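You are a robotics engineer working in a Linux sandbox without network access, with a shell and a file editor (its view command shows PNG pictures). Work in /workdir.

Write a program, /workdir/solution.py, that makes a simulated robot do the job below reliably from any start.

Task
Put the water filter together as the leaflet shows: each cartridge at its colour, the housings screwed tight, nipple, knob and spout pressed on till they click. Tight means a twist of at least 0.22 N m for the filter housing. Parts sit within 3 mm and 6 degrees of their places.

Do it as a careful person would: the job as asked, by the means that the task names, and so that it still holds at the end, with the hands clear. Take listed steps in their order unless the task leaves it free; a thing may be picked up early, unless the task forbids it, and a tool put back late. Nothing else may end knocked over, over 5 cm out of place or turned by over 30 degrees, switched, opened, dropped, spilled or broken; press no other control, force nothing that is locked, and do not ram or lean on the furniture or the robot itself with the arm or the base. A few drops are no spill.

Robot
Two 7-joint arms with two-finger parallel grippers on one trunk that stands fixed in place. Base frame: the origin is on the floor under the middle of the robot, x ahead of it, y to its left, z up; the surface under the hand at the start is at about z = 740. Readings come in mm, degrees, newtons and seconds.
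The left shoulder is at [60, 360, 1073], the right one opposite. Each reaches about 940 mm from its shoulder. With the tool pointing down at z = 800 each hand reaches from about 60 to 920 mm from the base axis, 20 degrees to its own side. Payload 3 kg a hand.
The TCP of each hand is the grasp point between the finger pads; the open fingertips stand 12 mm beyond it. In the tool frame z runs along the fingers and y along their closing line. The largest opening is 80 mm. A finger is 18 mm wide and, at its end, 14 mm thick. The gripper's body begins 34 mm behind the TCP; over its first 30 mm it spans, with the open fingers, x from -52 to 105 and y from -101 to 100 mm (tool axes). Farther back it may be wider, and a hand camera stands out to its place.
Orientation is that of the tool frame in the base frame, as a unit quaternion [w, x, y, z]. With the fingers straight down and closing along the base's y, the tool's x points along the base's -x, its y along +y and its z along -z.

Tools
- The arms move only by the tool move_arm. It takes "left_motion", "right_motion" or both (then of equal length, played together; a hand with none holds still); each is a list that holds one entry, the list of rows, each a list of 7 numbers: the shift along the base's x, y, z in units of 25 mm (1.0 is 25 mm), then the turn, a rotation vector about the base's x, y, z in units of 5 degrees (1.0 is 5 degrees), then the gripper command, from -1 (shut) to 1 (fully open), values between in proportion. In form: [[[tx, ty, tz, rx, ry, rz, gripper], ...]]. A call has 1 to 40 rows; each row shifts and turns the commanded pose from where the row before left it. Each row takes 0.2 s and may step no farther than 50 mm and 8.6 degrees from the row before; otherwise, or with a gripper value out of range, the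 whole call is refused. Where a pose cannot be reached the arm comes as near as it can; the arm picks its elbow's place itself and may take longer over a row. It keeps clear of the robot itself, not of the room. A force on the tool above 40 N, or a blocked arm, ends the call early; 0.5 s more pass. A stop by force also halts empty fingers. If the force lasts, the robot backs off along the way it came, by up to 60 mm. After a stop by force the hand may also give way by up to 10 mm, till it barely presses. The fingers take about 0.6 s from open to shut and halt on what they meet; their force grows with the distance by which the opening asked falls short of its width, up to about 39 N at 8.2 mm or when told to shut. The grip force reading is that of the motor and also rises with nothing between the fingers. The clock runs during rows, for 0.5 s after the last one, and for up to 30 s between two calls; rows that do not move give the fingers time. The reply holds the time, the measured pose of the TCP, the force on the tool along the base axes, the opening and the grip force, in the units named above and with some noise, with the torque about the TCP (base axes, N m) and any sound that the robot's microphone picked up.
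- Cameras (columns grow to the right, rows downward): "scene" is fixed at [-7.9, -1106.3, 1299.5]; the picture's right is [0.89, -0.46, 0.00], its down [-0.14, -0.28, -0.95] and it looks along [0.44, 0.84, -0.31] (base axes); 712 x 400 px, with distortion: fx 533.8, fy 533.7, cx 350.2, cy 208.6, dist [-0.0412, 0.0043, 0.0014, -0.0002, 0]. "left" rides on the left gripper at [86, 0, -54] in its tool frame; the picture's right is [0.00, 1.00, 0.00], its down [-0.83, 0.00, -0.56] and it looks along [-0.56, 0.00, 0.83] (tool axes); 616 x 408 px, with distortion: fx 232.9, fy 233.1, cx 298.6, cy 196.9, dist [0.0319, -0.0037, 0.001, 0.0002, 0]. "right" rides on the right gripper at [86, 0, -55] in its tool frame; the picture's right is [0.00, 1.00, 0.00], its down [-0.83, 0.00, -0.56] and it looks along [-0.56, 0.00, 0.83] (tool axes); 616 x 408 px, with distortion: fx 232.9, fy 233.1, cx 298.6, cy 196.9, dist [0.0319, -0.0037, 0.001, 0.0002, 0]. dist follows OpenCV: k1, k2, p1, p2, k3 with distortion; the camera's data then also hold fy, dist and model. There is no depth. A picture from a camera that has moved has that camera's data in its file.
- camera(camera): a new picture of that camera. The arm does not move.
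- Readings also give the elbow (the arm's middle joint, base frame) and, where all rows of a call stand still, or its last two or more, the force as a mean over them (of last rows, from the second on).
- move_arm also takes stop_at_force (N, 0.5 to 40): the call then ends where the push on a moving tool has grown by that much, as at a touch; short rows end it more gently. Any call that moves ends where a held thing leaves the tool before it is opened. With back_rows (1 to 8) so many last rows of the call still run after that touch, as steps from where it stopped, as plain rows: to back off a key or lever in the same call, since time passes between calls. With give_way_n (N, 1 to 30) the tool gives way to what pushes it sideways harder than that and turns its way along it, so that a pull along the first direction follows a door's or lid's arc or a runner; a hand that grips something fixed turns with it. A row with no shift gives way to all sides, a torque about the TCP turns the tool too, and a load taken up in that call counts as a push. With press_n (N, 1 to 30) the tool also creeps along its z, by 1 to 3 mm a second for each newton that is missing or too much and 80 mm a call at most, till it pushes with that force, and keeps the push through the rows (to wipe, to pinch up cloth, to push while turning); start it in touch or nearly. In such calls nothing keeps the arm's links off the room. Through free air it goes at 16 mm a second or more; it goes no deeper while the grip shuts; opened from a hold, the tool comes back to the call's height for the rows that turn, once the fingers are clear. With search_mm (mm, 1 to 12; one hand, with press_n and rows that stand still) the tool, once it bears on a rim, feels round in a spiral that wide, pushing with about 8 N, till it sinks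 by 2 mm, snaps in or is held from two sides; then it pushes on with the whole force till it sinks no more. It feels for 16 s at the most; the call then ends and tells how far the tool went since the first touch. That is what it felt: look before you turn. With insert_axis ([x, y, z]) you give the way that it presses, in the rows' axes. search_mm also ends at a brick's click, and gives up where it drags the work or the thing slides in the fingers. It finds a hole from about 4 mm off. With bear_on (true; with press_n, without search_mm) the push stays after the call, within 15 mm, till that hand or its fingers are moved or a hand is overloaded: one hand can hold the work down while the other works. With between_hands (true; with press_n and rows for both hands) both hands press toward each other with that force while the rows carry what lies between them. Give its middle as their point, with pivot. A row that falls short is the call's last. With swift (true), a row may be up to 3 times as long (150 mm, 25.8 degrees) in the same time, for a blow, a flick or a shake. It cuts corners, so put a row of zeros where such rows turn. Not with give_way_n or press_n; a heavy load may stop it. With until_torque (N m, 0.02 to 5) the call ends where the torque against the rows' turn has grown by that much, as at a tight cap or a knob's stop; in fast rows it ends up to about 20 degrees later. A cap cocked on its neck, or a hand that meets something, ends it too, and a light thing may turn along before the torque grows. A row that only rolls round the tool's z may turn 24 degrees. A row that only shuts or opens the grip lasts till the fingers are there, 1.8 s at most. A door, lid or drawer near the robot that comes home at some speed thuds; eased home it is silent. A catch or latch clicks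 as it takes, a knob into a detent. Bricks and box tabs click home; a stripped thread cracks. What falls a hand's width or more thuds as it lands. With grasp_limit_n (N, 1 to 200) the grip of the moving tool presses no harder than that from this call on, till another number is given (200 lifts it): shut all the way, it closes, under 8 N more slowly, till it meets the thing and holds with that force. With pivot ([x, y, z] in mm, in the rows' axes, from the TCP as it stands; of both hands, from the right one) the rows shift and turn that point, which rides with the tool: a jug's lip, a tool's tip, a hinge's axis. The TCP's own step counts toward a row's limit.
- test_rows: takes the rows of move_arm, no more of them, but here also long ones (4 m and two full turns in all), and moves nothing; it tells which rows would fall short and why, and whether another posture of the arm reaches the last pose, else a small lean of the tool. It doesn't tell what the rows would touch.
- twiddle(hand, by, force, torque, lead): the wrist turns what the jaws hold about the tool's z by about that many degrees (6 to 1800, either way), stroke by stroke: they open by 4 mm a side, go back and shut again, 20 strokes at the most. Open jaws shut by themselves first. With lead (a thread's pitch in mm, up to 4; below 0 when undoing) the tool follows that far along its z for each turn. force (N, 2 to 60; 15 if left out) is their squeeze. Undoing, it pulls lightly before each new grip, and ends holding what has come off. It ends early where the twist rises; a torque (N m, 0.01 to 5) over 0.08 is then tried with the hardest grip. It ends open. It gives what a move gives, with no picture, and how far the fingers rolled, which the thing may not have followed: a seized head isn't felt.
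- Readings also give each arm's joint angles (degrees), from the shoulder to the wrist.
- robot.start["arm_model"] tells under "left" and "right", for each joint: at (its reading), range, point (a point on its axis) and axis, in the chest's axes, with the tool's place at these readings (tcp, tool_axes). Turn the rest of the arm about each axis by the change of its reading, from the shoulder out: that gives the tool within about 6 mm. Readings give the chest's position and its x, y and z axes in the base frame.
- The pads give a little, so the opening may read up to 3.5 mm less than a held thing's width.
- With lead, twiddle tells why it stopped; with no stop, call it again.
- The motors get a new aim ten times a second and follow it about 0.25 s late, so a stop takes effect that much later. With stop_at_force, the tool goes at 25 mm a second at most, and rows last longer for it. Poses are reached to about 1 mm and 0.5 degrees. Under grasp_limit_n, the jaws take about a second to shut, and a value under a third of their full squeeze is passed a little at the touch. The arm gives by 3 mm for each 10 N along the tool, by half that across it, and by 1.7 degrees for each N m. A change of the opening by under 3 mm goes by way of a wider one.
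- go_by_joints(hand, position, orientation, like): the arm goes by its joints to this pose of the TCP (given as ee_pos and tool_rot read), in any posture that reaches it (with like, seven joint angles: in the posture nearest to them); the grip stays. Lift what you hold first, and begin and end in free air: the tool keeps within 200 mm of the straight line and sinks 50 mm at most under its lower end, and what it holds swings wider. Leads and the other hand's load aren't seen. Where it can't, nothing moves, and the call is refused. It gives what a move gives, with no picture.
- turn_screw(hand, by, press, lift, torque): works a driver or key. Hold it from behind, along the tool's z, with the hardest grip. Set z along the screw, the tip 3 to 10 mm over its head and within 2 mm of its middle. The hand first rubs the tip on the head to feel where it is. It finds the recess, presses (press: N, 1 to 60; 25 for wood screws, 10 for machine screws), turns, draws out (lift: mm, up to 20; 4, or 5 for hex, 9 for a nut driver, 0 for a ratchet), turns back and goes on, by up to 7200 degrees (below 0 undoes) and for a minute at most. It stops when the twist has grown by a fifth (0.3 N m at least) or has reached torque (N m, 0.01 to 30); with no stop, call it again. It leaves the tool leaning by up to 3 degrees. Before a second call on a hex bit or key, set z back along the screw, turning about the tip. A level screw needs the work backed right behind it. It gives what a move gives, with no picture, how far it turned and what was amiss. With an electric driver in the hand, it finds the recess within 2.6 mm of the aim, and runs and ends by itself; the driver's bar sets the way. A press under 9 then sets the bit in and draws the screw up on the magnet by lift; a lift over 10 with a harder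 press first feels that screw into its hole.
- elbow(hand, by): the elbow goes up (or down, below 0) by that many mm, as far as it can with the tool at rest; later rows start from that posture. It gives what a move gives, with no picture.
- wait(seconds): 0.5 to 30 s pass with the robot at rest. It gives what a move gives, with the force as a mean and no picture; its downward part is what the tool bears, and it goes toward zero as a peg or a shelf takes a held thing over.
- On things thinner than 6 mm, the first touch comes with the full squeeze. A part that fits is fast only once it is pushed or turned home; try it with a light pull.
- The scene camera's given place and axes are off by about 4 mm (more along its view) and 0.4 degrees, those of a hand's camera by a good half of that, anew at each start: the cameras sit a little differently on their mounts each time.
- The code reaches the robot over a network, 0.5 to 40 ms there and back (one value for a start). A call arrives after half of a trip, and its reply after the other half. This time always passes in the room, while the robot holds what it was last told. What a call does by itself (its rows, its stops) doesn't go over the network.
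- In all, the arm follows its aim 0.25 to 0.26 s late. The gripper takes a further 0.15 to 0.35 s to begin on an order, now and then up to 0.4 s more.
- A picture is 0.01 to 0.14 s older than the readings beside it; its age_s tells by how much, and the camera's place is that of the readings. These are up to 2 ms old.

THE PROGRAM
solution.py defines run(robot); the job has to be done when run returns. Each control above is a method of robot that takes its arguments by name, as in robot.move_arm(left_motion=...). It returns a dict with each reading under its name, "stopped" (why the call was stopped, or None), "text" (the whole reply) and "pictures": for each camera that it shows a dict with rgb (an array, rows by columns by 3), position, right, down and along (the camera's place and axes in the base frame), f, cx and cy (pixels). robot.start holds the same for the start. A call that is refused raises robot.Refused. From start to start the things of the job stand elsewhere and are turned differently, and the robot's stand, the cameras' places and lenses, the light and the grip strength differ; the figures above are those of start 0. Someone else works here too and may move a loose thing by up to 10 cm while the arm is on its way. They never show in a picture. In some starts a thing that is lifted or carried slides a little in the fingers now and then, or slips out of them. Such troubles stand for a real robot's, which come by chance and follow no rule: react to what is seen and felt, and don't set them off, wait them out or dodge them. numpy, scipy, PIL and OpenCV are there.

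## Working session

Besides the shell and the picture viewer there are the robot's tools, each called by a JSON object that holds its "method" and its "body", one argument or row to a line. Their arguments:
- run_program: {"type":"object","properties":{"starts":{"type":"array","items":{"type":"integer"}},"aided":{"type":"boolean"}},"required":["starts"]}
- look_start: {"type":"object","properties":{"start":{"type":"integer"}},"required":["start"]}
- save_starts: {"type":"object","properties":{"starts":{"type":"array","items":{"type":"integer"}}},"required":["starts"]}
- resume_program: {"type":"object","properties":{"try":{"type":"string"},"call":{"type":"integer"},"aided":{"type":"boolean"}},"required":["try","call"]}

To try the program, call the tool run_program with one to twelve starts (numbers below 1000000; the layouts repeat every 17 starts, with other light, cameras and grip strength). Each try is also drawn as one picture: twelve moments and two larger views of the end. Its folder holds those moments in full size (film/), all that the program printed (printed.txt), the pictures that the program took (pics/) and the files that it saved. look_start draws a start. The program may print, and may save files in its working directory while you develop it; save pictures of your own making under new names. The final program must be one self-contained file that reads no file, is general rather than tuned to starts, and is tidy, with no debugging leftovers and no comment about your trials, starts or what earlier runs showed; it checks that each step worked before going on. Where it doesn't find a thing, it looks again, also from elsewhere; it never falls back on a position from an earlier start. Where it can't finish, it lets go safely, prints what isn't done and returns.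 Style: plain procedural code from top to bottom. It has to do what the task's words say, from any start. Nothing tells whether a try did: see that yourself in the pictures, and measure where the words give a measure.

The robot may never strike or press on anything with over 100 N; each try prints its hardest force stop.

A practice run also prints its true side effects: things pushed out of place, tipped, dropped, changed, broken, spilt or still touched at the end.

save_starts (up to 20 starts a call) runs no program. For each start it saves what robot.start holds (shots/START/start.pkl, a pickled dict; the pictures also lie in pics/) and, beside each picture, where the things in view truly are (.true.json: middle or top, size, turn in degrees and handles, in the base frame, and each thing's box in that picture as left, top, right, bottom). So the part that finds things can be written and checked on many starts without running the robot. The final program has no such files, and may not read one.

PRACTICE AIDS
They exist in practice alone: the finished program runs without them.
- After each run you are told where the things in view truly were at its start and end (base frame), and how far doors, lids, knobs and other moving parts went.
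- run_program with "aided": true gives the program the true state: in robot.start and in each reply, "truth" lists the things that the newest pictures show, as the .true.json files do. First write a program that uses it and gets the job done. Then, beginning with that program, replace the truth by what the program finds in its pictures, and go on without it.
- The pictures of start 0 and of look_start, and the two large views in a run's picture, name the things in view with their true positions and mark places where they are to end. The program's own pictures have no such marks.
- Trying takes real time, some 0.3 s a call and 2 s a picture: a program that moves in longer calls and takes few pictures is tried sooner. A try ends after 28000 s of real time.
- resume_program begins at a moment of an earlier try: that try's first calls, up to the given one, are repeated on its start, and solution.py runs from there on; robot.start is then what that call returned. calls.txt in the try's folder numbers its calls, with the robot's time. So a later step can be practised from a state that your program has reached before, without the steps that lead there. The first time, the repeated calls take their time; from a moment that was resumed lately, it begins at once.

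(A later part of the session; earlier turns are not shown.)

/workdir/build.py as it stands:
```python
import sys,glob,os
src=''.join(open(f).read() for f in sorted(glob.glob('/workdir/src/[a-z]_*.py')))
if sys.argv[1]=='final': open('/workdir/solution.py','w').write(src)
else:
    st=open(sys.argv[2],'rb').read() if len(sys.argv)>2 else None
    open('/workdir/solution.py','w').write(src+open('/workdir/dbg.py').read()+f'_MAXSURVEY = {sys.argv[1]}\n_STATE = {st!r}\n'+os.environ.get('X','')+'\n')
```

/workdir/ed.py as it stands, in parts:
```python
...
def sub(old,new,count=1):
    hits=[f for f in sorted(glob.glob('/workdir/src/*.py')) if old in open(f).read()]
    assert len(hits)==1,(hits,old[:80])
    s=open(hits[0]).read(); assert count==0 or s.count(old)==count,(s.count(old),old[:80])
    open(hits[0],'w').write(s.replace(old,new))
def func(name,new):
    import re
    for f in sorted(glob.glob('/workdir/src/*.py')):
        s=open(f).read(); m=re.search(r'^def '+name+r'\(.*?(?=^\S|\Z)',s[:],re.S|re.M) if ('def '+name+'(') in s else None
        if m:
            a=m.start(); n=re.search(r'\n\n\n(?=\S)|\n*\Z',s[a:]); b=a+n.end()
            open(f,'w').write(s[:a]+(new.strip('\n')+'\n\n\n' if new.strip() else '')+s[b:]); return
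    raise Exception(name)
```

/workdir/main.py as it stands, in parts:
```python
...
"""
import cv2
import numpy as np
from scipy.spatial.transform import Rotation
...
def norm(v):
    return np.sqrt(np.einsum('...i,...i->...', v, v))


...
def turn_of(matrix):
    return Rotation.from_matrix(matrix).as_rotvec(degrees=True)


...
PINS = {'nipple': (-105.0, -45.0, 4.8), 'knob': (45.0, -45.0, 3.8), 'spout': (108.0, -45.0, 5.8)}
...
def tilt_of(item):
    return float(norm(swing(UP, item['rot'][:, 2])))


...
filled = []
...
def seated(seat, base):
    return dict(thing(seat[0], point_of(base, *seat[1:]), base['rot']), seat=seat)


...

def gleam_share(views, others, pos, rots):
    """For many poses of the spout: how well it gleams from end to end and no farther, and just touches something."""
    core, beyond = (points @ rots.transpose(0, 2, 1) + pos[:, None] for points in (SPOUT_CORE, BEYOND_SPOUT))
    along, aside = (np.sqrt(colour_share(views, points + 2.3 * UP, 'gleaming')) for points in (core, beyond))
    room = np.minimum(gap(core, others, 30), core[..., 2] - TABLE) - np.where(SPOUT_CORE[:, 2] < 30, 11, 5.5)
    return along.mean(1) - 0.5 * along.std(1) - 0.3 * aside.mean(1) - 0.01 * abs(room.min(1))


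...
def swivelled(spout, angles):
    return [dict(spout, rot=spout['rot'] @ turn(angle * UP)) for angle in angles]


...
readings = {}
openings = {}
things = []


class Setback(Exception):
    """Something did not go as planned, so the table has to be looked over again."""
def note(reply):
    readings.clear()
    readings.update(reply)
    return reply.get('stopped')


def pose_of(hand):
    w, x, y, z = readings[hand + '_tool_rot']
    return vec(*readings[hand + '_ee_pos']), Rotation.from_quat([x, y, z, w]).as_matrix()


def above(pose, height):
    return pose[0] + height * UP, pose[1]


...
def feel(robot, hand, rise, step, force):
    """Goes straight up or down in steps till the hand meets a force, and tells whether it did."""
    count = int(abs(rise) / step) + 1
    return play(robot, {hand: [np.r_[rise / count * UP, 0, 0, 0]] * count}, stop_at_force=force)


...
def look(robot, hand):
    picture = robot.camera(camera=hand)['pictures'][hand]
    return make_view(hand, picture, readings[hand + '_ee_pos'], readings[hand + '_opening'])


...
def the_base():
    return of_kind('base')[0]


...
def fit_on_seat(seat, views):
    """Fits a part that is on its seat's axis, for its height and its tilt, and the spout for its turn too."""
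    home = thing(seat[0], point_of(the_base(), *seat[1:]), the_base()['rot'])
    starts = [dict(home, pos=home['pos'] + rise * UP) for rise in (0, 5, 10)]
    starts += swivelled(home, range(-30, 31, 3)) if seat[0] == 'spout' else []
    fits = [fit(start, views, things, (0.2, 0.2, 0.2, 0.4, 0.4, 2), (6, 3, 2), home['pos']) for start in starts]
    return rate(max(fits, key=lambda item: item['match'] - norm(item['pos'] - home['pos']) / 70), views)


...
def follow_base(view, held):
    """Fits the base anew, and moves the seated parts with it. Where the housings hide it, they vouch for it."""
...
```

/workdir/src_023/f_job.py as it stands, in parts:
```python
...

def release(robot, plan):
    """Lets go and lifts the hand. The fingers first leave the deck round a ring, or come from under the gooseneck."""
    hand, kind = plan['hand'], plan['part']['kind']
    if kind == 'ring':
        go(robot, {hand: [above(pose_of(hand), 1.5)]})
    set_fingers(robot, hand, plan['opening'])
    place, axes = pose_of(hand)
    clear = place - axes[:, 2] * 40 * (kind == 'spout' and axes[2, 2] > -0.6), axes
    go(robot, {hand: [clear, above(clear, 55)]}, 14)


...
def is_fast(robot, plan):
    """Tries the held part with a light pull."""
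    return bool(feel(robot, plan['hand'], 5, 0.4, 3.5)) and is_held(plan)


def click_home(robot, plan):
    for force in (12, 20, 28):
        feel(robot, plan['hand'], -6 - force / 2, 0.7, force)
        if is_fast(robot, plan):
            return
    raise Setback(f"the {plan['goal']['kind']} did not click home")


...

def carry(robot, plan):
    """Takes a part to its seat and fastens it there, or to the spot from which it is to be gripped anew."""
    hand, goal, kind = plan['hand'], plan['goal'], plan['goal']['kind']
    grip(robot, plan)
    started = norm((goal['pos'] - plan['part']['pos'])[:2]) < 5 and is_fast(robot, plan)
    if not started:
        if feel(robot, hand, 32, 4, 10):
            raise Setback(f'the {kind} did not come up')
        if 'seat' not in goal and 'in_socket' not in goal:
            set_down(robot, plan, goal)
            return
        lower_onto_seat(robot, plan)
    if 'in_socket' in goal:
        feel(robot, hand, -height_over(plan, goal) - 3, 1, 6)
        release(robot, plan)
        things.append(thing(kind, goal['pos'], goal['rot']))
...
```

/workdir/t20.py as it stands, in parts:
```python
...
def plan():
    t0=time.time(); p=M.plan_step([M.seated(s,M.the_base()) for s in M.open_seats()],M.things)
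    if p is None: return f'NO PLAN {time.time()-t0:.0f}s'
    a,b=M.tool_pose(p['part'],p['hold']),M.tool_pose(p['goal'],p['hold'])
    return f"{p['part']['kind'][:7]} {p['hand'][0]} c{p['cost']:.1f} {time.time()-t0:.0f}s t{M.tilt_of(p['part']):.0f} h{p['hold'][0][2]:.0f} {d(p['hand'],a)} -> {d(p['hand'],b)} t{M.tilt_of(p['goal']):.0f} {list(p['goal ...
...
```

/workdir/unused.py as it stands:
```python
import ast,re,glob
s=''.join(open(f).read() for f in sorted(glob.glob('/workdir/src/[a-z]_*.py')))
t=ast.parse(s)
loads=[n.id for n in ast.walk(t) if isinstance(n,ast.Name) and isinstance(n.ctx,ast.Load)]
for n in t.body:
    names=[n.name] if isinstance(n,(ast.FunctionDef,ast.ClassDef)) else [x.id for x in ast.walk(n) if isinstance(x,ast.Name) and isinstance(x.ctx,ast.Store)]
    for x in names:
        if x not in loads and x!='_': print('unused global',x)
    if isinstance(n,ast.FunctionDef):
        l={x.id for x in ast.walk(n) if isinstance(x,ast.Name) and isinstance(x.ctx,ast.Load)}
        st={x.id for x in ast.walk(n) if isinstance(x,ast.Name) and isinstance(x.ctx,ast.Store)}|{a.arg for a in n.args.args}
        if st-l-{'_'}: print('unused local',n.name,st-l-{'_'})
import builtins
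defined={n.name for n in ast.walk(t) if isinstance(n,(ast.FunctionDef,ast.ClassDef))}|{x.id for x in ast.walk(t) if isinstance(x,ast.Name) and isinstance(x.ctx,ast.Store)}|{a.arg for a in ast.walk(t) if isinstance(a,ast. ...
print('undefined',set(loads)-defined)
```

```bash
cd /workdir && export OMP_NUM_THREADS=1 && cat > e3.py <<'E'
from ed import *
sub('''def gleam_share(views''','''def without_glare(view):
    """The view with its highlights filled in from their sides, since their borders pass for edges."""
    image = view['image']
    glare = (image.min(2) > 0.9 * image.max()).astype(np.float32)
    dull = 1 - cv2.dilate(glare, cv2.getStructuringElement(cv2.MORPH_ELLIPSE, (5, 5)))[..., None]
    filling = cv2.GaussianBlur(image * dull, (0, 0), 2) / (cv2.GaussianBlur(dull, (0, 0), 2)[..., None] + 1e-6)
    return dict(view, image=np.where(dull > 0, image, filling))


def gleam_share(views''')
sub('''    starts += swivelled(home, range(-30, 31, 3)) if seat[0] == 'spout' else []
''','''    if seat[0] == 'spout':
        starts += swivelled(home, range(-30, 31, 3))
        views = [without_glare(view) for view in views]
''')
sub('''import cv2
''','''import re

import cv2
''')
sub('''openings = {}
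things = []
''','''openings = {}
things = []
# What has been heard of the part in hand: a snap as it clicks home, a pop as it comes loose.
sounds = []
''')
sub('''    readings.update(reply)
''','''    readings.update(reply)
    sounds.extend(re.findall(r'\\b(snap|pop)\\b', reply.get('text') or ''))
''')
sub('''def click_home(robot, plan):
    for force in (12, 20, 28):
        feel(robot, plan['hand'], -6 - force / 2, 0.7, force)
        if is_fast(robot, plan):
''','''def has_clicked():
    return sounds[-1:] == ['snap']


def click_home(robot, plan):
    """Presses harder and harder till the part has clicked, and stays so through a light pull."""
    for force in (12, 20, 28):
        feel(robot, plan['hand'], -6 - force / 2, 0.7, force)
        if has_clicked() and is_fast(robot, plan) and has_clicked():
''')
sub('''    if not started:
        if feel(''','''    sounds[:] = ['snap'] if started else []
    if not started:
        if feel(''')
sub('''    release(robot, plan)
    view = look(robot, hand)
    follow_base(view, goal)
''','''    release(robot, plan)
    check_seat(robot, plan)


def XXcheck_seat(robot, plan):
    view = look(robot, hand)
    follow_base(view, goal)
''')
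func('XXcheck_seat','')
sub('''def carry(robot, plan):''','''def check_seat(robot, plan):
    """Makes sure that the part that was let go sits on its seat as it should, and counts the seat as filled."""
    kind, seat = plan['goal']['kind'], plan['goal']['seat']
    if kind in PINS and not has_clicked():
        raise Setback(f'the {kind} came loose again')
    view = look(robot, plan['hand'])
    follow_base(view, plan['goal'])
    part, home = fit_on_seat(seat, [view]), seated(seat, the_base())
    askew = norm(turn_of(part['rot'] @ home['rot'].T)) > 3.5 if kind == 'spout' else tilt_of(part) > 5
    if part['match'] < 0.3 or norm(part['pos'] - home['pos']) > 3 or askew:
        raise Setback(f'the {kind} does not look right on its seat')
    filled.append(seat)
    things.append(home)


def carry(robot, plan):''')
sub("[above(pose_of(hand), 1.5)]","[above(pose_of(hand), 2.5)]")
sub("raise Setback(f'the {kind} did not come up')","""raise Setback(f"the {kind} did not come up: {readings['stopped']}")""")
E
python3 e3.py && python3 unused.py && sed -n '/^def has_clicked/,/^def back_out/p' src/f_job.py && python3 build.py 12
```

```text
undefined {'re'}
def has_clicked():
    return sounds[-1:] == ['snap']


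def click_home(robot, plan):
    """Presses harder and harder till the part has clicked, and stays so through a light pull."""
    for force in (12, 20, 28):
        feel(robot, plan['hand'], -6 - force / 2, 0.7, force)
        if has_clicked() and is_fast(robot, plan) and has_clicked():
            return
    raise Setback(f"the {plan['goal']['kind']} did not click home")


def screw_tight(robot, plan, started):
    """Lets the housing settle on its thread and screws it down. Takes it in hand again if it jams or doesn't bite."""
    hand = plan['hand']
    set_fingers(robot, hand, 70)
    cap = point_of(plan['goal'], 0, 0, GRIPS['housing']['heights'][0] + 7)
    align(robot, hand, (cap, turn(heading(-pose_of(hand)[1][:, 0]) * UP) @ DOWN), cap, 0.55)
    stopped = note(robot.twiddle(hand=hand, by=1080, force=30, torque=TIGHT, lead=PITCH))
    tight, turned = 'torque' in (stopped or ''), abs(readings.get('fingers rolled', 0))
    if tight and (started or turned > 500):
        return
    if tight:
        note(robot.twiddle(hand=hand, by=-turned - 180, force=40, lead=-PITCH))
    set_fingers(robot, hand, 0)
    raise Setback('the housing did not screw down')


def check_seat(robot, plan):
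    """Makes sure that the part that was let go sits on its seat as it should, and counts the seat as filled."""
    kind, seat = plan['goal']['kind'], plan['goal']['seat']
    if kind in PINS and not has_clicked():
        raise Setback(f'the {kind} came loose again')
    view = look(robot, plan['hand'])
    follow_base(view, plan['goal'])
    part, home = fit_on_seat(seat, [view]), seated(seat, the_base())
    askew = norm(turn_of(part['rot'] @ home['rot'].T)) > 3.5 if kind == 'spout' else tilt_of(part) > 5
    if part['match'] < 0.3 or norm(part['pos'] - home['pos']) > 3 or askew:
        raise Setback(f'the {kind} does not look right on its seat')
    filled.append(seat)
    things.append(home)


def carry(robot, plan):
    """Takes a part to its seat and fastens it there, or to the spot from which it is to be gripped anew."""
    hand, goal, kind = plan['hand'], plan['goal'], plan['goal']['kind']
    grip(robot, plan)
    started = norm((goal['pos'] - plan['part']['pos'])[:2]) < 5 and is_fast(robot, plan)
    sounds[:] = ['snap'] if started else []
    if not started:
        if feel(robot, hand, 32, 4, 10):
            raise Setback(f"the {kind} did not come up: {readings['stopped']}")
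        if 'seat' not in goal and 'in_socket' not in goal:
            set_down(robot, plan, goal)
            return
        lower_onto_seat(robot, plan)
    if 'in_socket' in goal:
        feel(robot, hand, -height_over(plan, goal) - 3, 1, 6)
        release(robot, plan)
        things.append(thing(kind, goal['pos'], goal['rot']))
        return
    if kind == 'housing':
        screw_tight(robot, plan, started)
    if kind == 'spout' and started:
        go(robot, {hand: [tool_pose(dict(goal, pos=plan['part']['pos']), plan['hold'])]}, 6)
    if kind in PINS:
        click_home(robot, plan)
    release(robot, plan)
    check_seat(robot, plan)


def back_out(robot, plan):
```

{"method": "run_program", "body": {
  "starts": [108,109,110,111,112,113,114,115,116],
  "aided": true
}}

```text
start 108: the program ran to its end; ended at 1069 s after 493 calls; force stops 0; side effects: none; picture: runs/024_start108/film.png
truly, at the start (base frame, mm): filter base middle [663.0, 82.0, 771.0], turned 80.0 degrees; sealing ring middle [527.0, 539.0, 758.0], turned -95.0 degrees; sediment cartridge middle [488.0, 160.0, 792.0], turned 168.0 degrees; sealing ring middle [519.0, 452.0, 758.0], turned -95.0 degrees; carbon cartridge middle [683.0, 554.0, 800.0], turned -136.0 degrees; sealing ring middle [512.0, 364.0, 758.0], turned -95.0 degrees; ceramic cartridge middle [614.0, 447.0, 800.0], turned 23.0 degrees; filter housing middle [693.0, -127.0, 811.0], turned -90.0 degrees; filter housing middle [682.0, -248.0, 811.0], turned 1.0 degrees; filter housing middle [530.0, -401.0, 803.0], turned 41.0 degrees; hose nipple middle [478.0, -87.0, 770.0], turned 116.0 degrees; flow knob middle [465.0, -256.0, 759.0], turned 116.0 degrees; swivel spout middle [543.0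, -295.0, 838.0], turned -90.0 degrees; parts board middle [608.0, -215.0, 757.0], turned -90.0 degrees; parts board middle [604.0, 445.0, 753.0], turned -95.0 degrees
truly, at the end (base frame, mm): filter base middle [661.0, 82.0, 771.0], turned 80.0 degrees; sealing ring middle [620.0, 2.0, 774.0], turned -93.0 degrees; sediment cartridge middle [620.0, 1.0, 838.0], turned 164.0 degrees; sealing ring middle [635.0, 88.0, 774.0], turned -108.0 degrees; carbon cartridge middle [636.0, 88.0, 838.0], turned -157.0 degrees; sealing ring middle [651.0, 173.0, 774.0], turned -143.0 degrees; ceramic cartridge middle [651.0, 172.0, 838.0], turned 23.0 degrees; filter housing middle [635.0, 87.0, 840.0], turned -100.0 degrees; filter housing middle [651.0, 173.0, 840.0], turned -2.0 degrees; filter housing middle [620.0, 1.0, 840.0], turned 33.0 degrees; hose nipple middle [685.0, -29.0, 794.0], turned 108.0 degrees; flow knob middle [712.0, 119.0, 783.0], turned 0.0 degrees; swivel spout middle [752.0, 177.0, 863.0], turned 82.0 degrees
Looking again: a move was stopped: stopped in row 10 (left hand): the held thing left the tool; the commanded pose is now the measured one
Looking again: the ring was pulled out of a tight spot
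Looking again: a move was stopped: stopped in row 5 (left hand): the held thing left the tool; the commanded pose is now the measured one
Looking again: the housing did not come up: stopped in row 9 (right hand): the held thing left the tool; the commanded pose is now the measured one
Looking again: the spout does not look right on its seat
The water filter is put together.

start 109: the program ran to its end; ended at 1084 s after 449 calls; force stops 1, the hardest at 40 N; side effects: none; picture: runs/024_start109/film.png
truly, at the start (base frame, mm): filter base middle [571.0, 80.0, 771.0], turned -1.0 degrees; sealing ring middle [510.0, 457.0, 758.0], turned -89.0 degrees; sediment cartridge middle [617.0, 319.0, 800.0], turned -86.0 degrees; sealing ring middle [512.0, 369.0, 758.0], turned -89.0 degrees; carbon cartridge middle [524.0, 579.0, 792.0], turned -116.0 degrees; sealing ring middle [514.0, 281.0, 758.0], turned -89.0 degrees; ceramic cartridge middle [609.0, 380.0, 800.0], turned -6.0 degrees; filter housing middle [691.0, -119.0, 767.0], turned -3.0 degrees; filter housing middle [664.0, -281.0, 811.0], turned 81.0 degrees; filter housing middle [712.0, -551.0, 767.0], turned -2.0 degrees; hose nipple middle [526.0, -234.0, 770.0], turned -173.0 degrees; flow knob middle [603.0, -278.0, 759.0], turned 46.0 degrees; swivel spout middle [525.0, -381.0, 838.0], turned -97.0 degrees; parts board middle [597.0, 371.0, 753.0], turned -89.0 degrees; parts board middle [599.0, -309.0, 757.0], turned -97.0 degrees; leaflet middle [911.0, 41.0, 873.0], turned -90.0 degrees
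truly, at the end (base frame, mm): filter base middle [571.0, 83.0, 771.0], turned -2.0 degrees; sealing ring middle [571.0, 109.0, 774.0], turned -79.0 degrees; sediment cartridge middle [484.0, 111.0, 838.0], turned -82.0 degrees; sealing ring middle [485.0, 112.0, 774.0], turned -93.0 degrees; carbon cartridge middle [571.0, 109.0, 838.0], turned -114.0 degrees; sealing ring middle [658.0, 106.0, 774.0], turned -85.0 degrees; ceramic cartridge middle [658.0, 106.0, 838.0], turned -12.0 degrees; filter housing middle [658.0, 106.0, 840.0], turned 32.0 degrees; filter housing middle [571.0, 109.0, 840.0], turned 64.0 degrees; filter housing middle [485.0, 111.0, 840.0], turned 25.0 degrees; hose nipple middle [464.0, 42.0, 794.0], turned -164.0 degrees; flow knob middle [614.0, 37.0, 783.0], turned -54.0 degrees; swivel spout middle [677.0, 7.0, 863.0], turned 0.0 degrees
Looking again: a move was stopped: stopped in row 11 (right hand): the held thing left the tool; the commanded pose is now the measured one
Looking again: the spout does not look right on its seat
Looking again: the spout came loose again
Looking again: the spout is not in the fingers
The water filter is put together.

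start 110: the program ran to its end; ended at 861 s after 328 calls; force stops 0; side effects: none; picture: runs/024_start110/film.png
truly, at the start (base frame, mm): filter base middle [637.0, 44.0, 771.0], turned 88.0 degrees; sealing ring middle [473.0, 453.0, 758.0], turned -90.0 degrees; sediment cartridge middle [529.0, 181.0, 757.0], turned 47.0 degrees; sealing ring middle [473.0, 365.0, 758.0], turned -90.0 degrees; carbon cartridge middle [745.0, 488.0, 792.0], turned -142.0 degrees; sealing ring middle [473.0, 277.0, 758.0], turned -90.0 degrees; ceramic cartridge middle [645.0, 420.0, 800.0], turned 129.0 degrees; filter housing middle [801.0, -234.0, 767.0], turned 0.0 degrees; filter housing middle [619.0, -272.0, 811.0], turned 116.0 degrees; filter housing middle [623.0, -441.0, 803.0], turned -151.0 degrees; hose nipple middle [563.0, -209.0, 770.0], turned -90.0 degrees; flow knob middle [488.0, -260.0, 759.0], turned -90.0 degrees; swivel spout middle [493.0, -345.0, 838.0], turned -90.0 degrees; parts board middle [558.0, -265.0, 757.0], turned -90.0 degrees; parts board middle [558.0, 365.0, 753.0], turned -90.0 degrees; leaflet middle [857.0, 93.0, 873.0], turned -97.0 degrees
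truly, at the end (base frame, mm): filter base middle [635.0, 45.0, 771.0], turned 88.0 degrees; sealing ring middle [607.0, -41.0, 774.0], turned -90.0 degrees; sediment cartridge middle [608.0, -41.0, 838.0], turned -105.0 degrees; sealing ring middle [610.0, 46.0, 774.0], turned -89.0 degrees; carbon cartridge middle [610.0, 45.0, 838.0], turned -139.0 degrees; sealing ring middle [612.0, 132.0, 774.0], turned -89.0 degrees; ceramic cartridge middle [612.0, 132.0, 838.0], turned 126.0 degrees; filter housing middle [612.0, 132.0, 840.0], turned -54.0 degrees; filter housing middle [607.0, -41.0, 840.0], turned 106.0 degrees; filter housing middle [609.0, 45.0, 840.0], turned -161.0 degrees; hose nipple middle [676.0, -61.0, 794.0], turned -170.0 degrees; flow knob middle [681.0, 88.0, 783.0], turned -130.0 degrees; swivel spout middle [711.0, 150.0, 863.0], turned 87.0 degrees
Looking again: a move was stopped: stopped in row 9 (right hand): the held thing left the tool; the commanded pose is now the measured one
The water filter is put together.

start 111: the program ran to its end; ended at 814 s after 360 calls; force stops 0; side effects: none; picture: runs/024_start111/film.png
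truly, at the start (base frame, mm): filter base middle [478.0, -63.0, 771.0], turned 100.0 degrees; sealing ring middle [444.0, 360.0, 758.0], turned -93.0 degrees; sediment cartridge middle [554.0, 214.0, 800.0], turned 11.0 degrees; sealing ring middle [440.0, 273.0, 758.0], turned -93.0 degrees; carbon cartridge middle [647.0, 467.0, 757.0], turned 2.0 degrees; sealing ring middle [435.0, 185.0, 758.0], turned -93.0 degrees; ceramic cartridge middle [532.0, 278.0, 800.0], turned -147.0 degrees; filter housing middle [660.0, -279.0, 811.0], turned -90.0 degrees; filter housing middle [668.0, -365.0, 811.0], turned 130.0 degrees; filter housing middle [657.0, -529.0, 803.0], turned 11.0 degrees; hose nipple middle [468.0, -275.0, 770.0], turned 149.0 degrees; flow knob middle [443.0, -385.0, 759.0], turned 41.0 degrees; swivel spout middle [493.0, -445.0, 838.0], turned -90.0 degrees; parts board middle [558.0, -365.0, 757.0], turned -90.0 degrees; leaflet middle [840.0, -38.0, 873.0], turned -92.0 degrees; parts board middle [525.0, 268.0, 753.0], turned -93.0 degrees
truly, at the end (base frame, mm): filter base middle [477.0, -63.0, 771.0], turned 99.0 degrees; sealing ring middle [467.0, -153.0, 774.0], turned -95.0 degrees; sediment cartridge middle [467.0, -153.0, 838.0], turned 11.0 degrees; sealing ring middle [453.0, -67.0, 774.0], turned -64.0 degrees; carbon cartridge middle [452.0, -67.0, 838.0], turned 5.0 degrees; sealing ring middle [438.0, 19.0, 774.0], turned -98.0 degrees; ceramic cartridge middle [438.0, 18.0, 838.0], turned -147.0 degrees; filter housing middle [438.0, 19.0, 840.0], turned -98.0 degrees; filter housing middle [452.0, -67.0, 840.0], turned 126.0 degrees; filter housing middle [466.0, -153.0, 840.0], turned 4.0 degrees; hose nipple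 middle [538.0, -159.0, 794.0], turned 166.0 degrees; flow knob middle [514.0, -11.0, 783.0], turned 22.0 degrees; swivel spout middle [531.0, 57.0, 863.0], turned 103.0 degrees
Looking again: a move was stopped: stopped in row 16 (right hand): the held thing left the tool; the commanded pose is now the measured one
Looking again: a move was stopped: stopped in row 2 (right hand): the held thing left the tool; the commanded pose is now the measured one
The water filter is put together.

start 112: the program ran to its end; ended at 686 s after 274 calls; force stops 0; side effects: none; picture: runs/024_start112/film.png
truly, at the start (base frame, mm): filter base middle [653.0, 2.0, 771.0], turned -168.0 degrees; sealing ring middle [600.0, 447.0, 758.0], turned -94.0 degrees; sediment cartridge middle [757.0, 239.0, 800.0], turned 14.0 degrees; sealing ring middle [595.0, 359.0, 758.0], turned -94.0 degrees; carbon cartridge middle [682.0, 435.0, 800.0], turned 119.0 degrees; sealing ring middle [589.0, 271.0, 758.0], turned -94.0 degrees; ceramic cartridge middle [750.0, 409.0, 800.0], turned 93.0 degrees; filter housing middle [794.0, -207.0, 811.0], turned 127.0 degrees; filter housing middle [811.0, -305.0, 811.0], turned -89.0 degrees; filter housing middle [803.0, -448.0, 811.0], turned -131.0 degrees; hose nipple middle [699.0, -288.0, 770.0], turned -43.0 degrees; flow knob middle [579.0, -317.0, 759.0], turned -167.0 degrees; swivel spout middle [626.0, -426.0, 838.0], turned -86.0 degrees; parts board middle [679.0, 353.0, 753.0], turned -94.0 degrees; parts board middle [685.0, -342.0, 757.0], turned -86.0 degrees
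truly, at the end (base frame, mm): filter base middle [652.0, 1.0, 771.0], turned -168.0 degrees; sealing ring middle [741.0, -6.0, 774.0], turned -93.0 degrees; sediment cartridge middle [742.0, -6.0, 838.0], turned 14.0 degrees; sealing ring middle [658.0, -24.0, 774.0], turned -120.0 degrees; carbon cartridge middle [657.0, -24.0, 838.0], turned 119.0 degrees; sealing ring middle [572.0, -42.0, 774.0], turned -95.0 degrees; ceramic cartridge middle [572.0, -42.0, 838.0], turned 90.0 degrees; filter housing middle [572.0, -42.0, 840.0], turned 119.0 degrees; filter housing middle [742.0, -6.0, 840.0], turned -88.0 degrees; filter housing middle [657.0, -24.0, 840.0], turned -137.0 degrees; hose nipple middle [745.0, 66.0, 794.0], turned -48.0 degrees; flow knob middle [599.0, 35.0, 783.0], turned -165.0 degrees; swivel spout middle [531.0, 50.0, 863.0], turned -168.0 degrees
The water filter is put together.

start 113: the program ran to its end; ended at 743 s after 310 calls; force stops 0; side effects: none; picture: runs/024_start113/film.png
truly, at the start (base frame, mm): filter base middle [682.0, 57.0, 771.0], turned -22.0 degrees; sealing ring middle [587.0, 499.0, 758.0], turned -81.0 degrees; sediment cartridge middle [691.0, 355.0, 800.0], turned 80.0 degrees; sealing ring middle [601.0, 412.0, 758.0], turned -81.0 degrees; carbon cartridge middle [693.0, 543.0, 800.0], turned -139.0 degrees; sealing ring middle [614.0, 325.0, 758.0], turned -81.0 degrees; ceramic cartridge middle [724.0, 461.0, 800.0], turned -129.0 degrees; filter housing middle [793.0, -127.0, 811.0], turned -90.0 degrees; filter housing middle [843.0, -229.0, 811.0], turned -49.0 degrees; filter housing middle [734.0, -307.0, 811.0], turned 104.0 degrees; hose nipple middle [613.0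, -128.0, 770.0], turned 36.0 degrees; flow knob middle [633.0, -253.0, 759.0], turned 75.0 degrees; swivel spout middle [643.0, -295.0, 838.0], turned -90.0 degrees; parts board middle [708.0, -215.0, 757.0], turned -90.0 degrees; parts board middle [685.0, 425.0, 753.0], turned -81.0 degrees
truly, at the end (base frame, mm): filter base middle [681.0, 58.0, 771.0], turned -22.0 degrees; sealing ring middle [609.0, 115.0, 774.0], turned -76.0 degrees; sediment cartridge middle [611.0, 115.0, 838.0], turned 82.0 degrees; sealing ring middle [692.0, 83.0, 774.0], turned -85.0 degrees; carbon cartridge middle [691.0, 82.0, 838.0], turned -140.0 degrees; sealing ring middle [771.0, 50.0, 774.0], turned -30.0 degrees; ceramic cartridge middle [771.0, 50.0, 838.0], turned -129.0 degrees; filter housing middle [610.0, 115.0, 840.0], turned -101.0 degrees; filter housing middle [772.0, 50.0, 840.0], turned -81.0 degrees; filter housing middle [691.0, 83.0, 840.0], turned 94.0 degrees; hose nipple middle [567.0, 56.0, 794.0], turned -24.0 degrees; flow knob middle [707.0, 1.0, 783.0], turned 75.0 degrees; swivel spout middle [755.0, -49.0, 863.0], turned -21.0 degrees
The water filter is put together.

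start 114: the program ran to its end; ended at 759 s after 319 calls; force stops 0; side effects: none; picture: runs/024_start114/film.png
truly, at the start (base frame, mm): filter base middle [575.0, 68.0, 771.0], turned -4.0 degrees; sealing ring middle [524.0, 449.0, 758.0], turned -90.0 degrees; sediment cartridge middle [645.0, 176.0, 773.0], turned 22.0 degrees; sealing ring middle [525.0, 361.0, 758.0], turned -90.0 degrees; carbon cartridge middle [698.0, 433.0, 800.0], turned -87.0 degrees; sealing ring middle [526.0, 273.0, 758.0], turned -90.0 degrees; ceramic cartridge middle [603.0, 298.0, 800.0], turned -74.0 degrees; filter housing middle [728.0, -201.0, 811.0], turned 173.0 degrees; filter housing middle [678.0, -285.0, 811.0], turned -101.0 degrees; filter housing middle [662.0, -372.0, 811.0], turned -101.0 degrees; hose nipple middle [538.0, -74.0, 762.0], turned -59.0 degrees; flow knob middle [448.0, -178.0, 755.0], turned 134.0 degrees; swivel spout middle [516.0, -336.0, 838.0], turned -101.0 degrees; parts board middle [594.0, -270.0, 757.0], turned -101.0 degrees; parts board middle [610.0, 361.0, 753.0], turned -90.0 degrees; leaflet middle [902.0, 15.0, 873.0], turned -95.0 degrees
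truly, at the end (base frame, mm): filter base middle [574.0, 68.0, 771.0], turned -4.0 degrees; sealing ring middle [663.0, 88.0, 774.0], turned -86.0 degrees; sediment cartridge middle [489.0, 100.0, 838.0], turned -124.0 degrees; sealing ring middle [575.0, 94.0, 774.0], turned -45.0 degrees; carbon cartridge middle [575.0, 94.0, 838.0], turned -87.0 degrees; ceramic cartridge middle [662.0, 88.0, 838.0], turned -76.0 degrees; filter housing middle [663.0, 88.0, 840.0], turned 160.0 degrees; filter housing middle [576.0, 94.0, 840.0], turned -109.0 degrees; filter housing middle [489.0, 101.0, 840.0], turned -115.0 degrees; hose nipple middle [466.0, 33.0, 794.0], turned -88.0 degrees; flow knob middle [616.0, 21.0, 783.0], turned 16.0 degrees; swivel spout middle [676.0, -12.0, 863.0], turned -4.0 degrees
The water filter is put together.

start 115: the program ran to its end; ended at 918 s after 379 calls; force stops 0; side effects: none; picture: runs/024_start115/film.png
truly, at the start (base frame, mm): filter base middle [519.0, 1.0, 771.0], turned 93.0 degrees; sealing ring middle [505.0, 393.0, 758.0], turned -91.0 degrees; sediment cartridge middle [583.0, 184.0, 800.0], turned -123.0 degrees; sealing ring middle [503.0, 305.0, 758.0], turned -91.0 degrees; carbon cartridge middle [647.0, 522.0, 792.0], turned -125.0 degrees; sealing ring middle [501.0, 217.0, 758.0], turned -91.0 degrees; ceramic cartridge middle [589.0, 303.0, 800.0], turned 17.0 degrees; filter housing middle [715.0, -242.0, 811.0], turned -76.0 degrees; filter housing middle [718.0, -355.0, 811.0], turned 109.0 degrees; filter housing middle [673.0, -543.0, 767.0], turned -167.0 degrees; hose nipple middle [499.0, -170.0, 762.0], turned 2.0 degrees; flow knob middle [452.0, -380.0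, 755.0], turned -92.0 degrees; swivel spout middle [549.0, -425.0, 838.0], turned -88.0 degrees; parts board middle [611.0, -342.0, 757.0], turned -88.0 degrees; parts board middle [588.0, 303.0, 753.0], turned -91.0 degrees; leaflet middle [875.0, 43.0, 873.0], turned -95.0 degrees
truly, at the end (base frame, mm): filter base middle [518.0, 0.0, 771.0], turned 92.0 degrees; sealing ring middle [496.0, -87.0, 774.0], turned -94.0 degrees; sediment cartridge middle [496.0, -87.0, 838.0], turned -125.0 degrees; carbon cartridge middle [492.0, -1.0, 838.0], turned -127.0 degrees; ceramic cartridge middle [489.0, 86.0, 838.0], turned 13.0 degrees; filter housing middle [492.0, -1.0, 840.0], turned -93.0 degrees; filter housing middle [495.0, -88.0, 840.0], turned 94.0 degrees; filter housing middle [489.0, 86.0, 840.0], turned 122.0 degrees; hose nipple middle [566.0, -103.0, 794.0], turned 18.0 degrees; flow knob middle [560.0, 47.0, 783.0], turned -64.0 degrees; swivel spout middle [586.0, 112.0, 863.0], turned 93.0 degrees
Looking again: the knob did not click home
Looking again: the knob did not click home
The water filter is put together.

start 116: the program ran to its end; ended at 773 s after 329 calls; force stops 0; side effects: none; picture: runs/024_start116/film.png
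truly, at the start (base frame, mm): filter base middle [573.0, 111.0, 771.0], turned -109.0 degrees; sealing ring middle [535.0, 526.0, 758.0], turned -83.0 degrees; sediment cartridge middle [730.0, 254.0, 757.0], turned -168.0 degrees; sealing ring middle [546.0, 439.0, 758.0], turned -83.0 degrees; carbon cartridge middle [597.0, 542.0, 800.0], turned 6.0 degrees; sealing ring middle [558.0, 352.0, 758.0], turned -83.0 degrees; ceramic cartridge middle [694.0, 441.0, 800.0], turned 24.0 degrees; filter housing middle [747.0, -24.0, 803.0], turned 117.0 degrees; filter housing middle [743.0, -203.0, 811.0], turned 22.0 degrees; filter housing middle [739.0, -321.0, 811.0], turned -15.0 degrees; hose nipple middle [524.0, -109.0, 770.0], turned -43.0 degrees; flow knob middle [635.0, -261.0, 759.0], turned 19.0 degrees; swivel spout middle [560.0, -302.0, 838.0], turned -99.0 degrees; parts board middle [637.0, -234.0, 757.0], turned -99.0 degrees; parts board middle [631.0, 450.0, 753.0], turned -83.0 degrees
truly, at the end (base frame, mm): filter base middle [574.0, 111.0, 771.0], turned -110.0 degrees; sediment cartridge middle [628.0, 184.0, 838.0], turned 103.0 degrees; sealing ring middle [598.0, 102.0, 774.0], turned -84.0 degrees; carbon cartridge middle [598.0, 102.0, 838.0], turned -8.0 degrees; sealing ring middle [570.0, 20.0, 774.0], turned -80.0 degrees; ceramic cartridge middle [570.0, 20.0, 838.0], turned 21.0 degrees; filter housing middle [570.0, 20.0, 840.0], turned 104.0 degrees; filter housing middle [599.0, 102.0, 840.0], turned 14.0 degrees; filter housing middle [628.0, 184.0, 840.0], turned -22.0 degrees; hose nipple middle [568.0, 224.0, 794.0], turned -144.0 degrees; flow knob middle [518.0, 83.0, 783.0], turned 102.0 degrees; swivel spout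 middle [470.0, 33.0, 863.0], turned -109.0 degrees
The water filter is put together.
```

```bash
cd /workdir && sed -n '/^CARRY.* knob /,/^CARRY.* spout /p' runs/024_start115/log.txt | grep -v "pic [0-9]" | sed 's/ j\[[^]]*\] e[0-9]*//' | grep -v "o79\|o80" | cut -c1-170; echo; grep -v "^    #\|pic [0-9]" runs/024_start111/log.txt | tail -9 | cut -c1-170
```

```text
CARRY #241 real724 knob right c17.9 h15 [451 -380 759] lean6 yaw182 -> [560 47 787] lean30 yaw170 ('knob', 45.0, -45.0, 32.0)
 close knob [457.0 -380.0 745.4] t23.6 m0.92 s1.0 sure0.73 err[0.6 -0.1 0.5] truetilt24 yaw-92.0 moved [-0.1 0.3 0.0]
    #244 t646 r 2  p[450.7 -380.6 808.9] F[-0 0 -1] o44.1 
    #245 t649 r 10 stop_=6 p[450.5 -380.2 763.4] F[0 -0 -0] o44.1 
    #246 t650 r 2  p[451.2 -380.1 758.6] F[-0 0 -1] o44.1 
    #247 t651 r 1 grasp=200 p[451.1 -380.1 758.5] F[-1 -1 1] o27.0 
    #248 t654 r 9 stop_=10 p[450.6 -380.5 790.8] F[0 0 -0] o27.0 
    #249 t658 r 20  p[558.7 47.5 822.7] F[-0 -0 -1] o27.0 
 inhand shift[-0.2 0.0 -0.1] turn[-0.0 0.8 0.0] m0.53 err[-0.3 -0.5 -1.1] truetilt2 yaw-104.0
 base base [516.5 0.1 740.1] t0.0 m0.93 s0.4 sure0.58 err[-0.5 0.1 0.1] truetilt0 yaw92.0 h92.3
    #251 t660 r 3  p[559.8 46.5 805.0] F[1 1 0] o27.0 
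    #252 t665 r 27 stop_=7 p[560.1 47.2 787.3] F[-1 -0 1] o27.0 stopped in row 22 (right hand): touch
    #253 t667 r 18 stop_=12 p[560.2 47.1 787.3] F[-2 -0 2] o27.0 stopped in row 7 (right hand): touch
    #254 t669 r 23 stop_=20 p[560.3 47.2 787.2] F[-4 -2 2] o27.0 stopped in row 11 (right hand): touch
    #255 t673 r 29 stop_=28 p[560.3 47.2 787.3] F[-4 -3 2] o27.0 stopped in row 16 (right hand): touch
PRINT Looking again: the knob did not click home | last fit base [516.5 0.1 740.1] t0.0 m0.93 s0.4 sure0.34 err[-0.5 0.1 0.1] truetilt0 yaw92.0
    #256 t676 r 13 stop_=3.5 p[560.3 47.1 790.7] F[-2 -1 -1] o27.0 
    #257 t681 r 21  p[452.3 -379.8 800.7] F[-0 1 -1] o27.0 
    #258 t682 r 2  p[450.7 -379.3 791.3] F[-0 1 -0] o27.0 
    #259 t684 r 9 stop_=4 p[450.6 -380.2 766.5] F[-0 0 -1] o27.0 
    #260 t687 r 23 stop_=3 p[450.2 -380.4 758.0] F[-0 -0 0] o27.0 stopped in row 10 (right hand): touch
    #261 t688 r 1 grasp=200 p[451.0 -379.8 758.2] F[0 -0 0] o43.8 
    #262 t690 r 7  p[450.4 -380.0 813.2] F[0 -0 0] o43.8 
    #263 t692 r 11 stop_=15 p[450.8 -379.9 862.4] F[1 -0 -0] o43.8 
    #264 t699 r 29  p[400.2 -640.3 1120.4] F[0 1 0] o43.8 
SURVEY 10 real805  spo [580 -424 748] t1 0.68 | kno [456 -381 745] t18 0.82
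 study knob [456.8 -379.9 745.5] t24.1 m0.88 s3.0 sure0.81 err[0.3 -0.1 0.6] truetilt23 yaw-92.0 [-0.41 -0.01 0.91]
CARRY #283 real817 knob right c18.8 h15 [451 -380 759] lean6 yaw181 -> [560 46 787] lean30 yaw204 ('knob', 45.0, -45.0, 32.0)
 close knob [456.8 -379.9 745.5] t24.1 m0.94 s1.0 sure0.75 err[0.3 0.0 0.6] truetilt23 yaw-92.0 moved [-0.0 0.1 0.0]
    #286 t730 r 2  p[450.4 -379.9 808.8] F[0 1 0] o43.7 
    #287 t733 r 10 stop_=6 p[450.4 -380.0 764.7] F[0 -0 -1] o43.7 
    #288 t734 r 2  p[450.4 -379.8 758.7] F[0 -0 -0] o43.7 
    #289 t736 r 1 grasp=200 p[450.3 -379.8 758.5] F[-1 -0 0] o26.7 
    #290 t738 r 9 stop_=10 p[450.5 -379.8 790.5] F[1 1 0] o26.7 
    #291 t742 r 20  p[560.4 45.9 824.0] F[0 -1 1] o26.7 
 inhand shift[-0.3 0.0 -0.3] turn[0.0 1.4 -0.2] m0.67 err[0.4 -0.1 0.4] truetilt1 yaw-69.0
 base base [515.9 0.1 740.2] t0.0 m0.90 s0.4 sure0.56 err[-1.1 0.1 0.2] truetilt0 yaw92.0 h92.4
    #293 t744 r 3  p[558.7 47.3 804.5] F[0 0 -0] o26.7 
    #294 t748 r 27 stop_=7 p[559.4 47.0 788.0] F[2 0 1] o26.7 stopped in row 20 (right hand): touch
    #295 t751 r 18 stop_=12 p[559.5 47.3 787.9] F[0 0 2] o26.7 stopped in row 9 (right hand): touch
    #296 t754 r 23 stop_=20 p[559.4 47.4 788.0] F[1 -1 3] o26.7 stopped in row 13 (right hand): touch
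    #297 t758 r 29 stop_=28 p[559.5 47.1 787.2] F[1 -0 2] o26.7 stopped in row 18 (right hand): touch
PRINT Looking again: the knob did not click home | last fit base [515.9 0.1 740.2] t0.0 m0.90 s0.4 sure0.71 err[-1.1 0.1 0.2] truetilt0 yaw92.0
    #298 t759 r 13 stop_=3.5 p[559.5 46.8 787.8] F[1 -1 2] o26.7 stopped in row 4 (right hand): touch
    #299 t760 r 1 grasp=200 p[558.0 47.4 787.2] F[-0 -1 1] o42.9 
    #300 t763 r 11 stop_=15 p[558.6 47.0 836.8] F[-1 -0 1] o42.9 
    #301 t771 r 35  p[398.1 -638.5 1119.0] F[0 -1 -0] o42.9 
 onseat knob [559.6 46.4 772.3] t0.0 m0.88 s5.0 sure0.84 err[0.6 -0.6 -0.7] truetilt0 yaw-68.0 off [-0.0 -0.0 0.1]
SURVEY 10 real886  spo [580 -422 745] t1 0.63 | kno [560 46 772] t0 0.84
 study knob [559.6 46.8 772.4] t0.0 m0.90 s3.0 sure0.83 err[0.6 -0.2 -0.6] truetilt0 yaw-68.0 [0.00 -0.00 1.00]
CARRY #321 real901 knob left c-13.3 h21 [561 47 793] lean15 yaw-170 -> [561 47 793] lean15 yaw-165 ('knob', 45.0, -45.0, 32.0)
 close knob [558.7 47.0 772.4] t0.0 m0.93 s1.0 sure0.68 err[-0.3 0.0 -0.6] truetilt0 yaw-68.0 moved [-0.9 0.2 0.0]
    #325 t819 l 2  p[559.9 46.8 843.1] F[1 1 1] o44.1 
    #326 t822 l 10 stop_=6 p[561.0 46.8 798.1] F[0 0 -0] o44.1 
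    #327 t822 l 2  p[560.2 46.8 793.7] F[0 -1 -1] o44.1 
    #328 t824 l 1 grasp=200 p[560.1 46.9 793.6] F[-1 0 -0] o26.8 
    #329 t827 l 13 stop_=3.5 p[560.4 47.1 798.7] F[0 0 0] o26.8 
    #330 t830 l 9 stop_=10 p[560.3 47.7 831.0] F[-0 -0 0] o26.8 
    #331 t831 l 6  p[560.5 45.8 829.7] F[0 1 -0] o26.8 
 inhand shift[0.1 -0.0 0.0] turn[0.0 -6.4 -0.0] m0.80 err[-2.0 -0.8 -0.9] truetilt0 yaw-63.0
 base base [516.1 -0.1 740.2] t0.0 m0.94 s0.4 sure0.59 err[-0.9 -0.1 0.2] truetilt0 yaw92.0 h92.4
    #333 t833 l 3  p[560.5 48.0 810.4] F[-0 1 0] o26.8 
    #334 t834 l 1  p[560.7 48.0 810.6] F[0 0 0] o26.8 
    #335 t834 l 1  p[561.0 47.0 810.3] F[-0 0 0] o26.8 
    #336 t836 l 27 stop_=7 p[560.9 46.8 806.7] F[0 0 2] o26.8 stopped in row 8 (left hand): touch
    #337 t842 l 4 press=8 searc=4 p[558.7 46.8 793.4] F[-1 0 1] o26.8 the left tool went since the first touch: [-2.5, -0.1, -13.0] | stopped in row 4 (left hand): it san
    #338 t844 l 18 stop_=12 p[559.4 46.8 792.6] F[2 -1 -0] o26.8 heard: snap | stopped in row 10 (left hand): touch
    #339 t845 l 13 stop_=3.5 p[559.5 46.8 792.6] F[1 -1 1] o26.8 stopped in row 3 (left hand): touch
    #340 t846 l 1 grasp=200 p[558.2 46.7 792.3] F[0 -0 1] o43.8 
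    #341 t848 l 7  p[558.8 47.1 847.8] F[0 0 -0] o43.8 
 base base [516.2 0.1 740.2] t0.0 m0.93 s0.4 sure0.56 err[-0.8 0.1 0.2] truetilt0 yaw92.0 h92.4
 onseat knob [559.4 47.0 772.1] t0.1 m0.95 s1.0 sure0.72 err[-0.6 -0.0 0.1] truetilt0 yaw-63.0 off [0.1 0.0 -0.1]
CARRY #342 real947 spout right c2.0 h151 [576 -424 895] lean1 yaw182 -> [557 110 923] lean0 yaw2 ('spout', 108.0, -45.0, 32.0)

SURVEY 11 real835  spo [525 -438 741] t4 0.55
CARRY #323 real835 spout right c4.4 h151 [515 -443 891] lean4 yaw20 -> [504 50 923] lean0 yaw209 ('spout', 108.0, -45.0, 32.0)
 close spout [532.3 -436.8 740.8] t4.5 m0.40 s0.8 sure0.30 err[7.9 6.9 -7.9] truetilt4 yaw-90.0 moved [6.7 1.9 0.0]
 inhand shift[0.0 -0.1 0.0] turn[0.9 2.1 -1.1] m0.63 err[-4.1 -3.7 -10.0] truetilt2 yaw104.0
 base base [475.8 -63.5 739.8] t0.0 m0.55 s0.2 sure0.18 err[-1.2 -0.5 -0.2] truetilt0 yaw99.0 h99.3
 base base [476.2 -62.8 739.8] t0.0 m0.81 s0.3 sure0.43 err[-0.8 0.2 -0.2] truetilt0 yaw99.0 h99.2
 onseat spout [503.3 51.1 771.7] t0.2 m0.61 s0.9 sure0.48 err[-0.7 0.0 -0.6] truetilt0 yaw103.0 off [-0.0 0.0 0.0]
SURVEY 12 real898  
PRINT The water filter is put together. | last fit spout [504.3 49.4 771.8] t0.6 m0.58 s2.3 sure0.00 err[0.2 -0.5 -0.7] truetilt0 yaw103.0
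```

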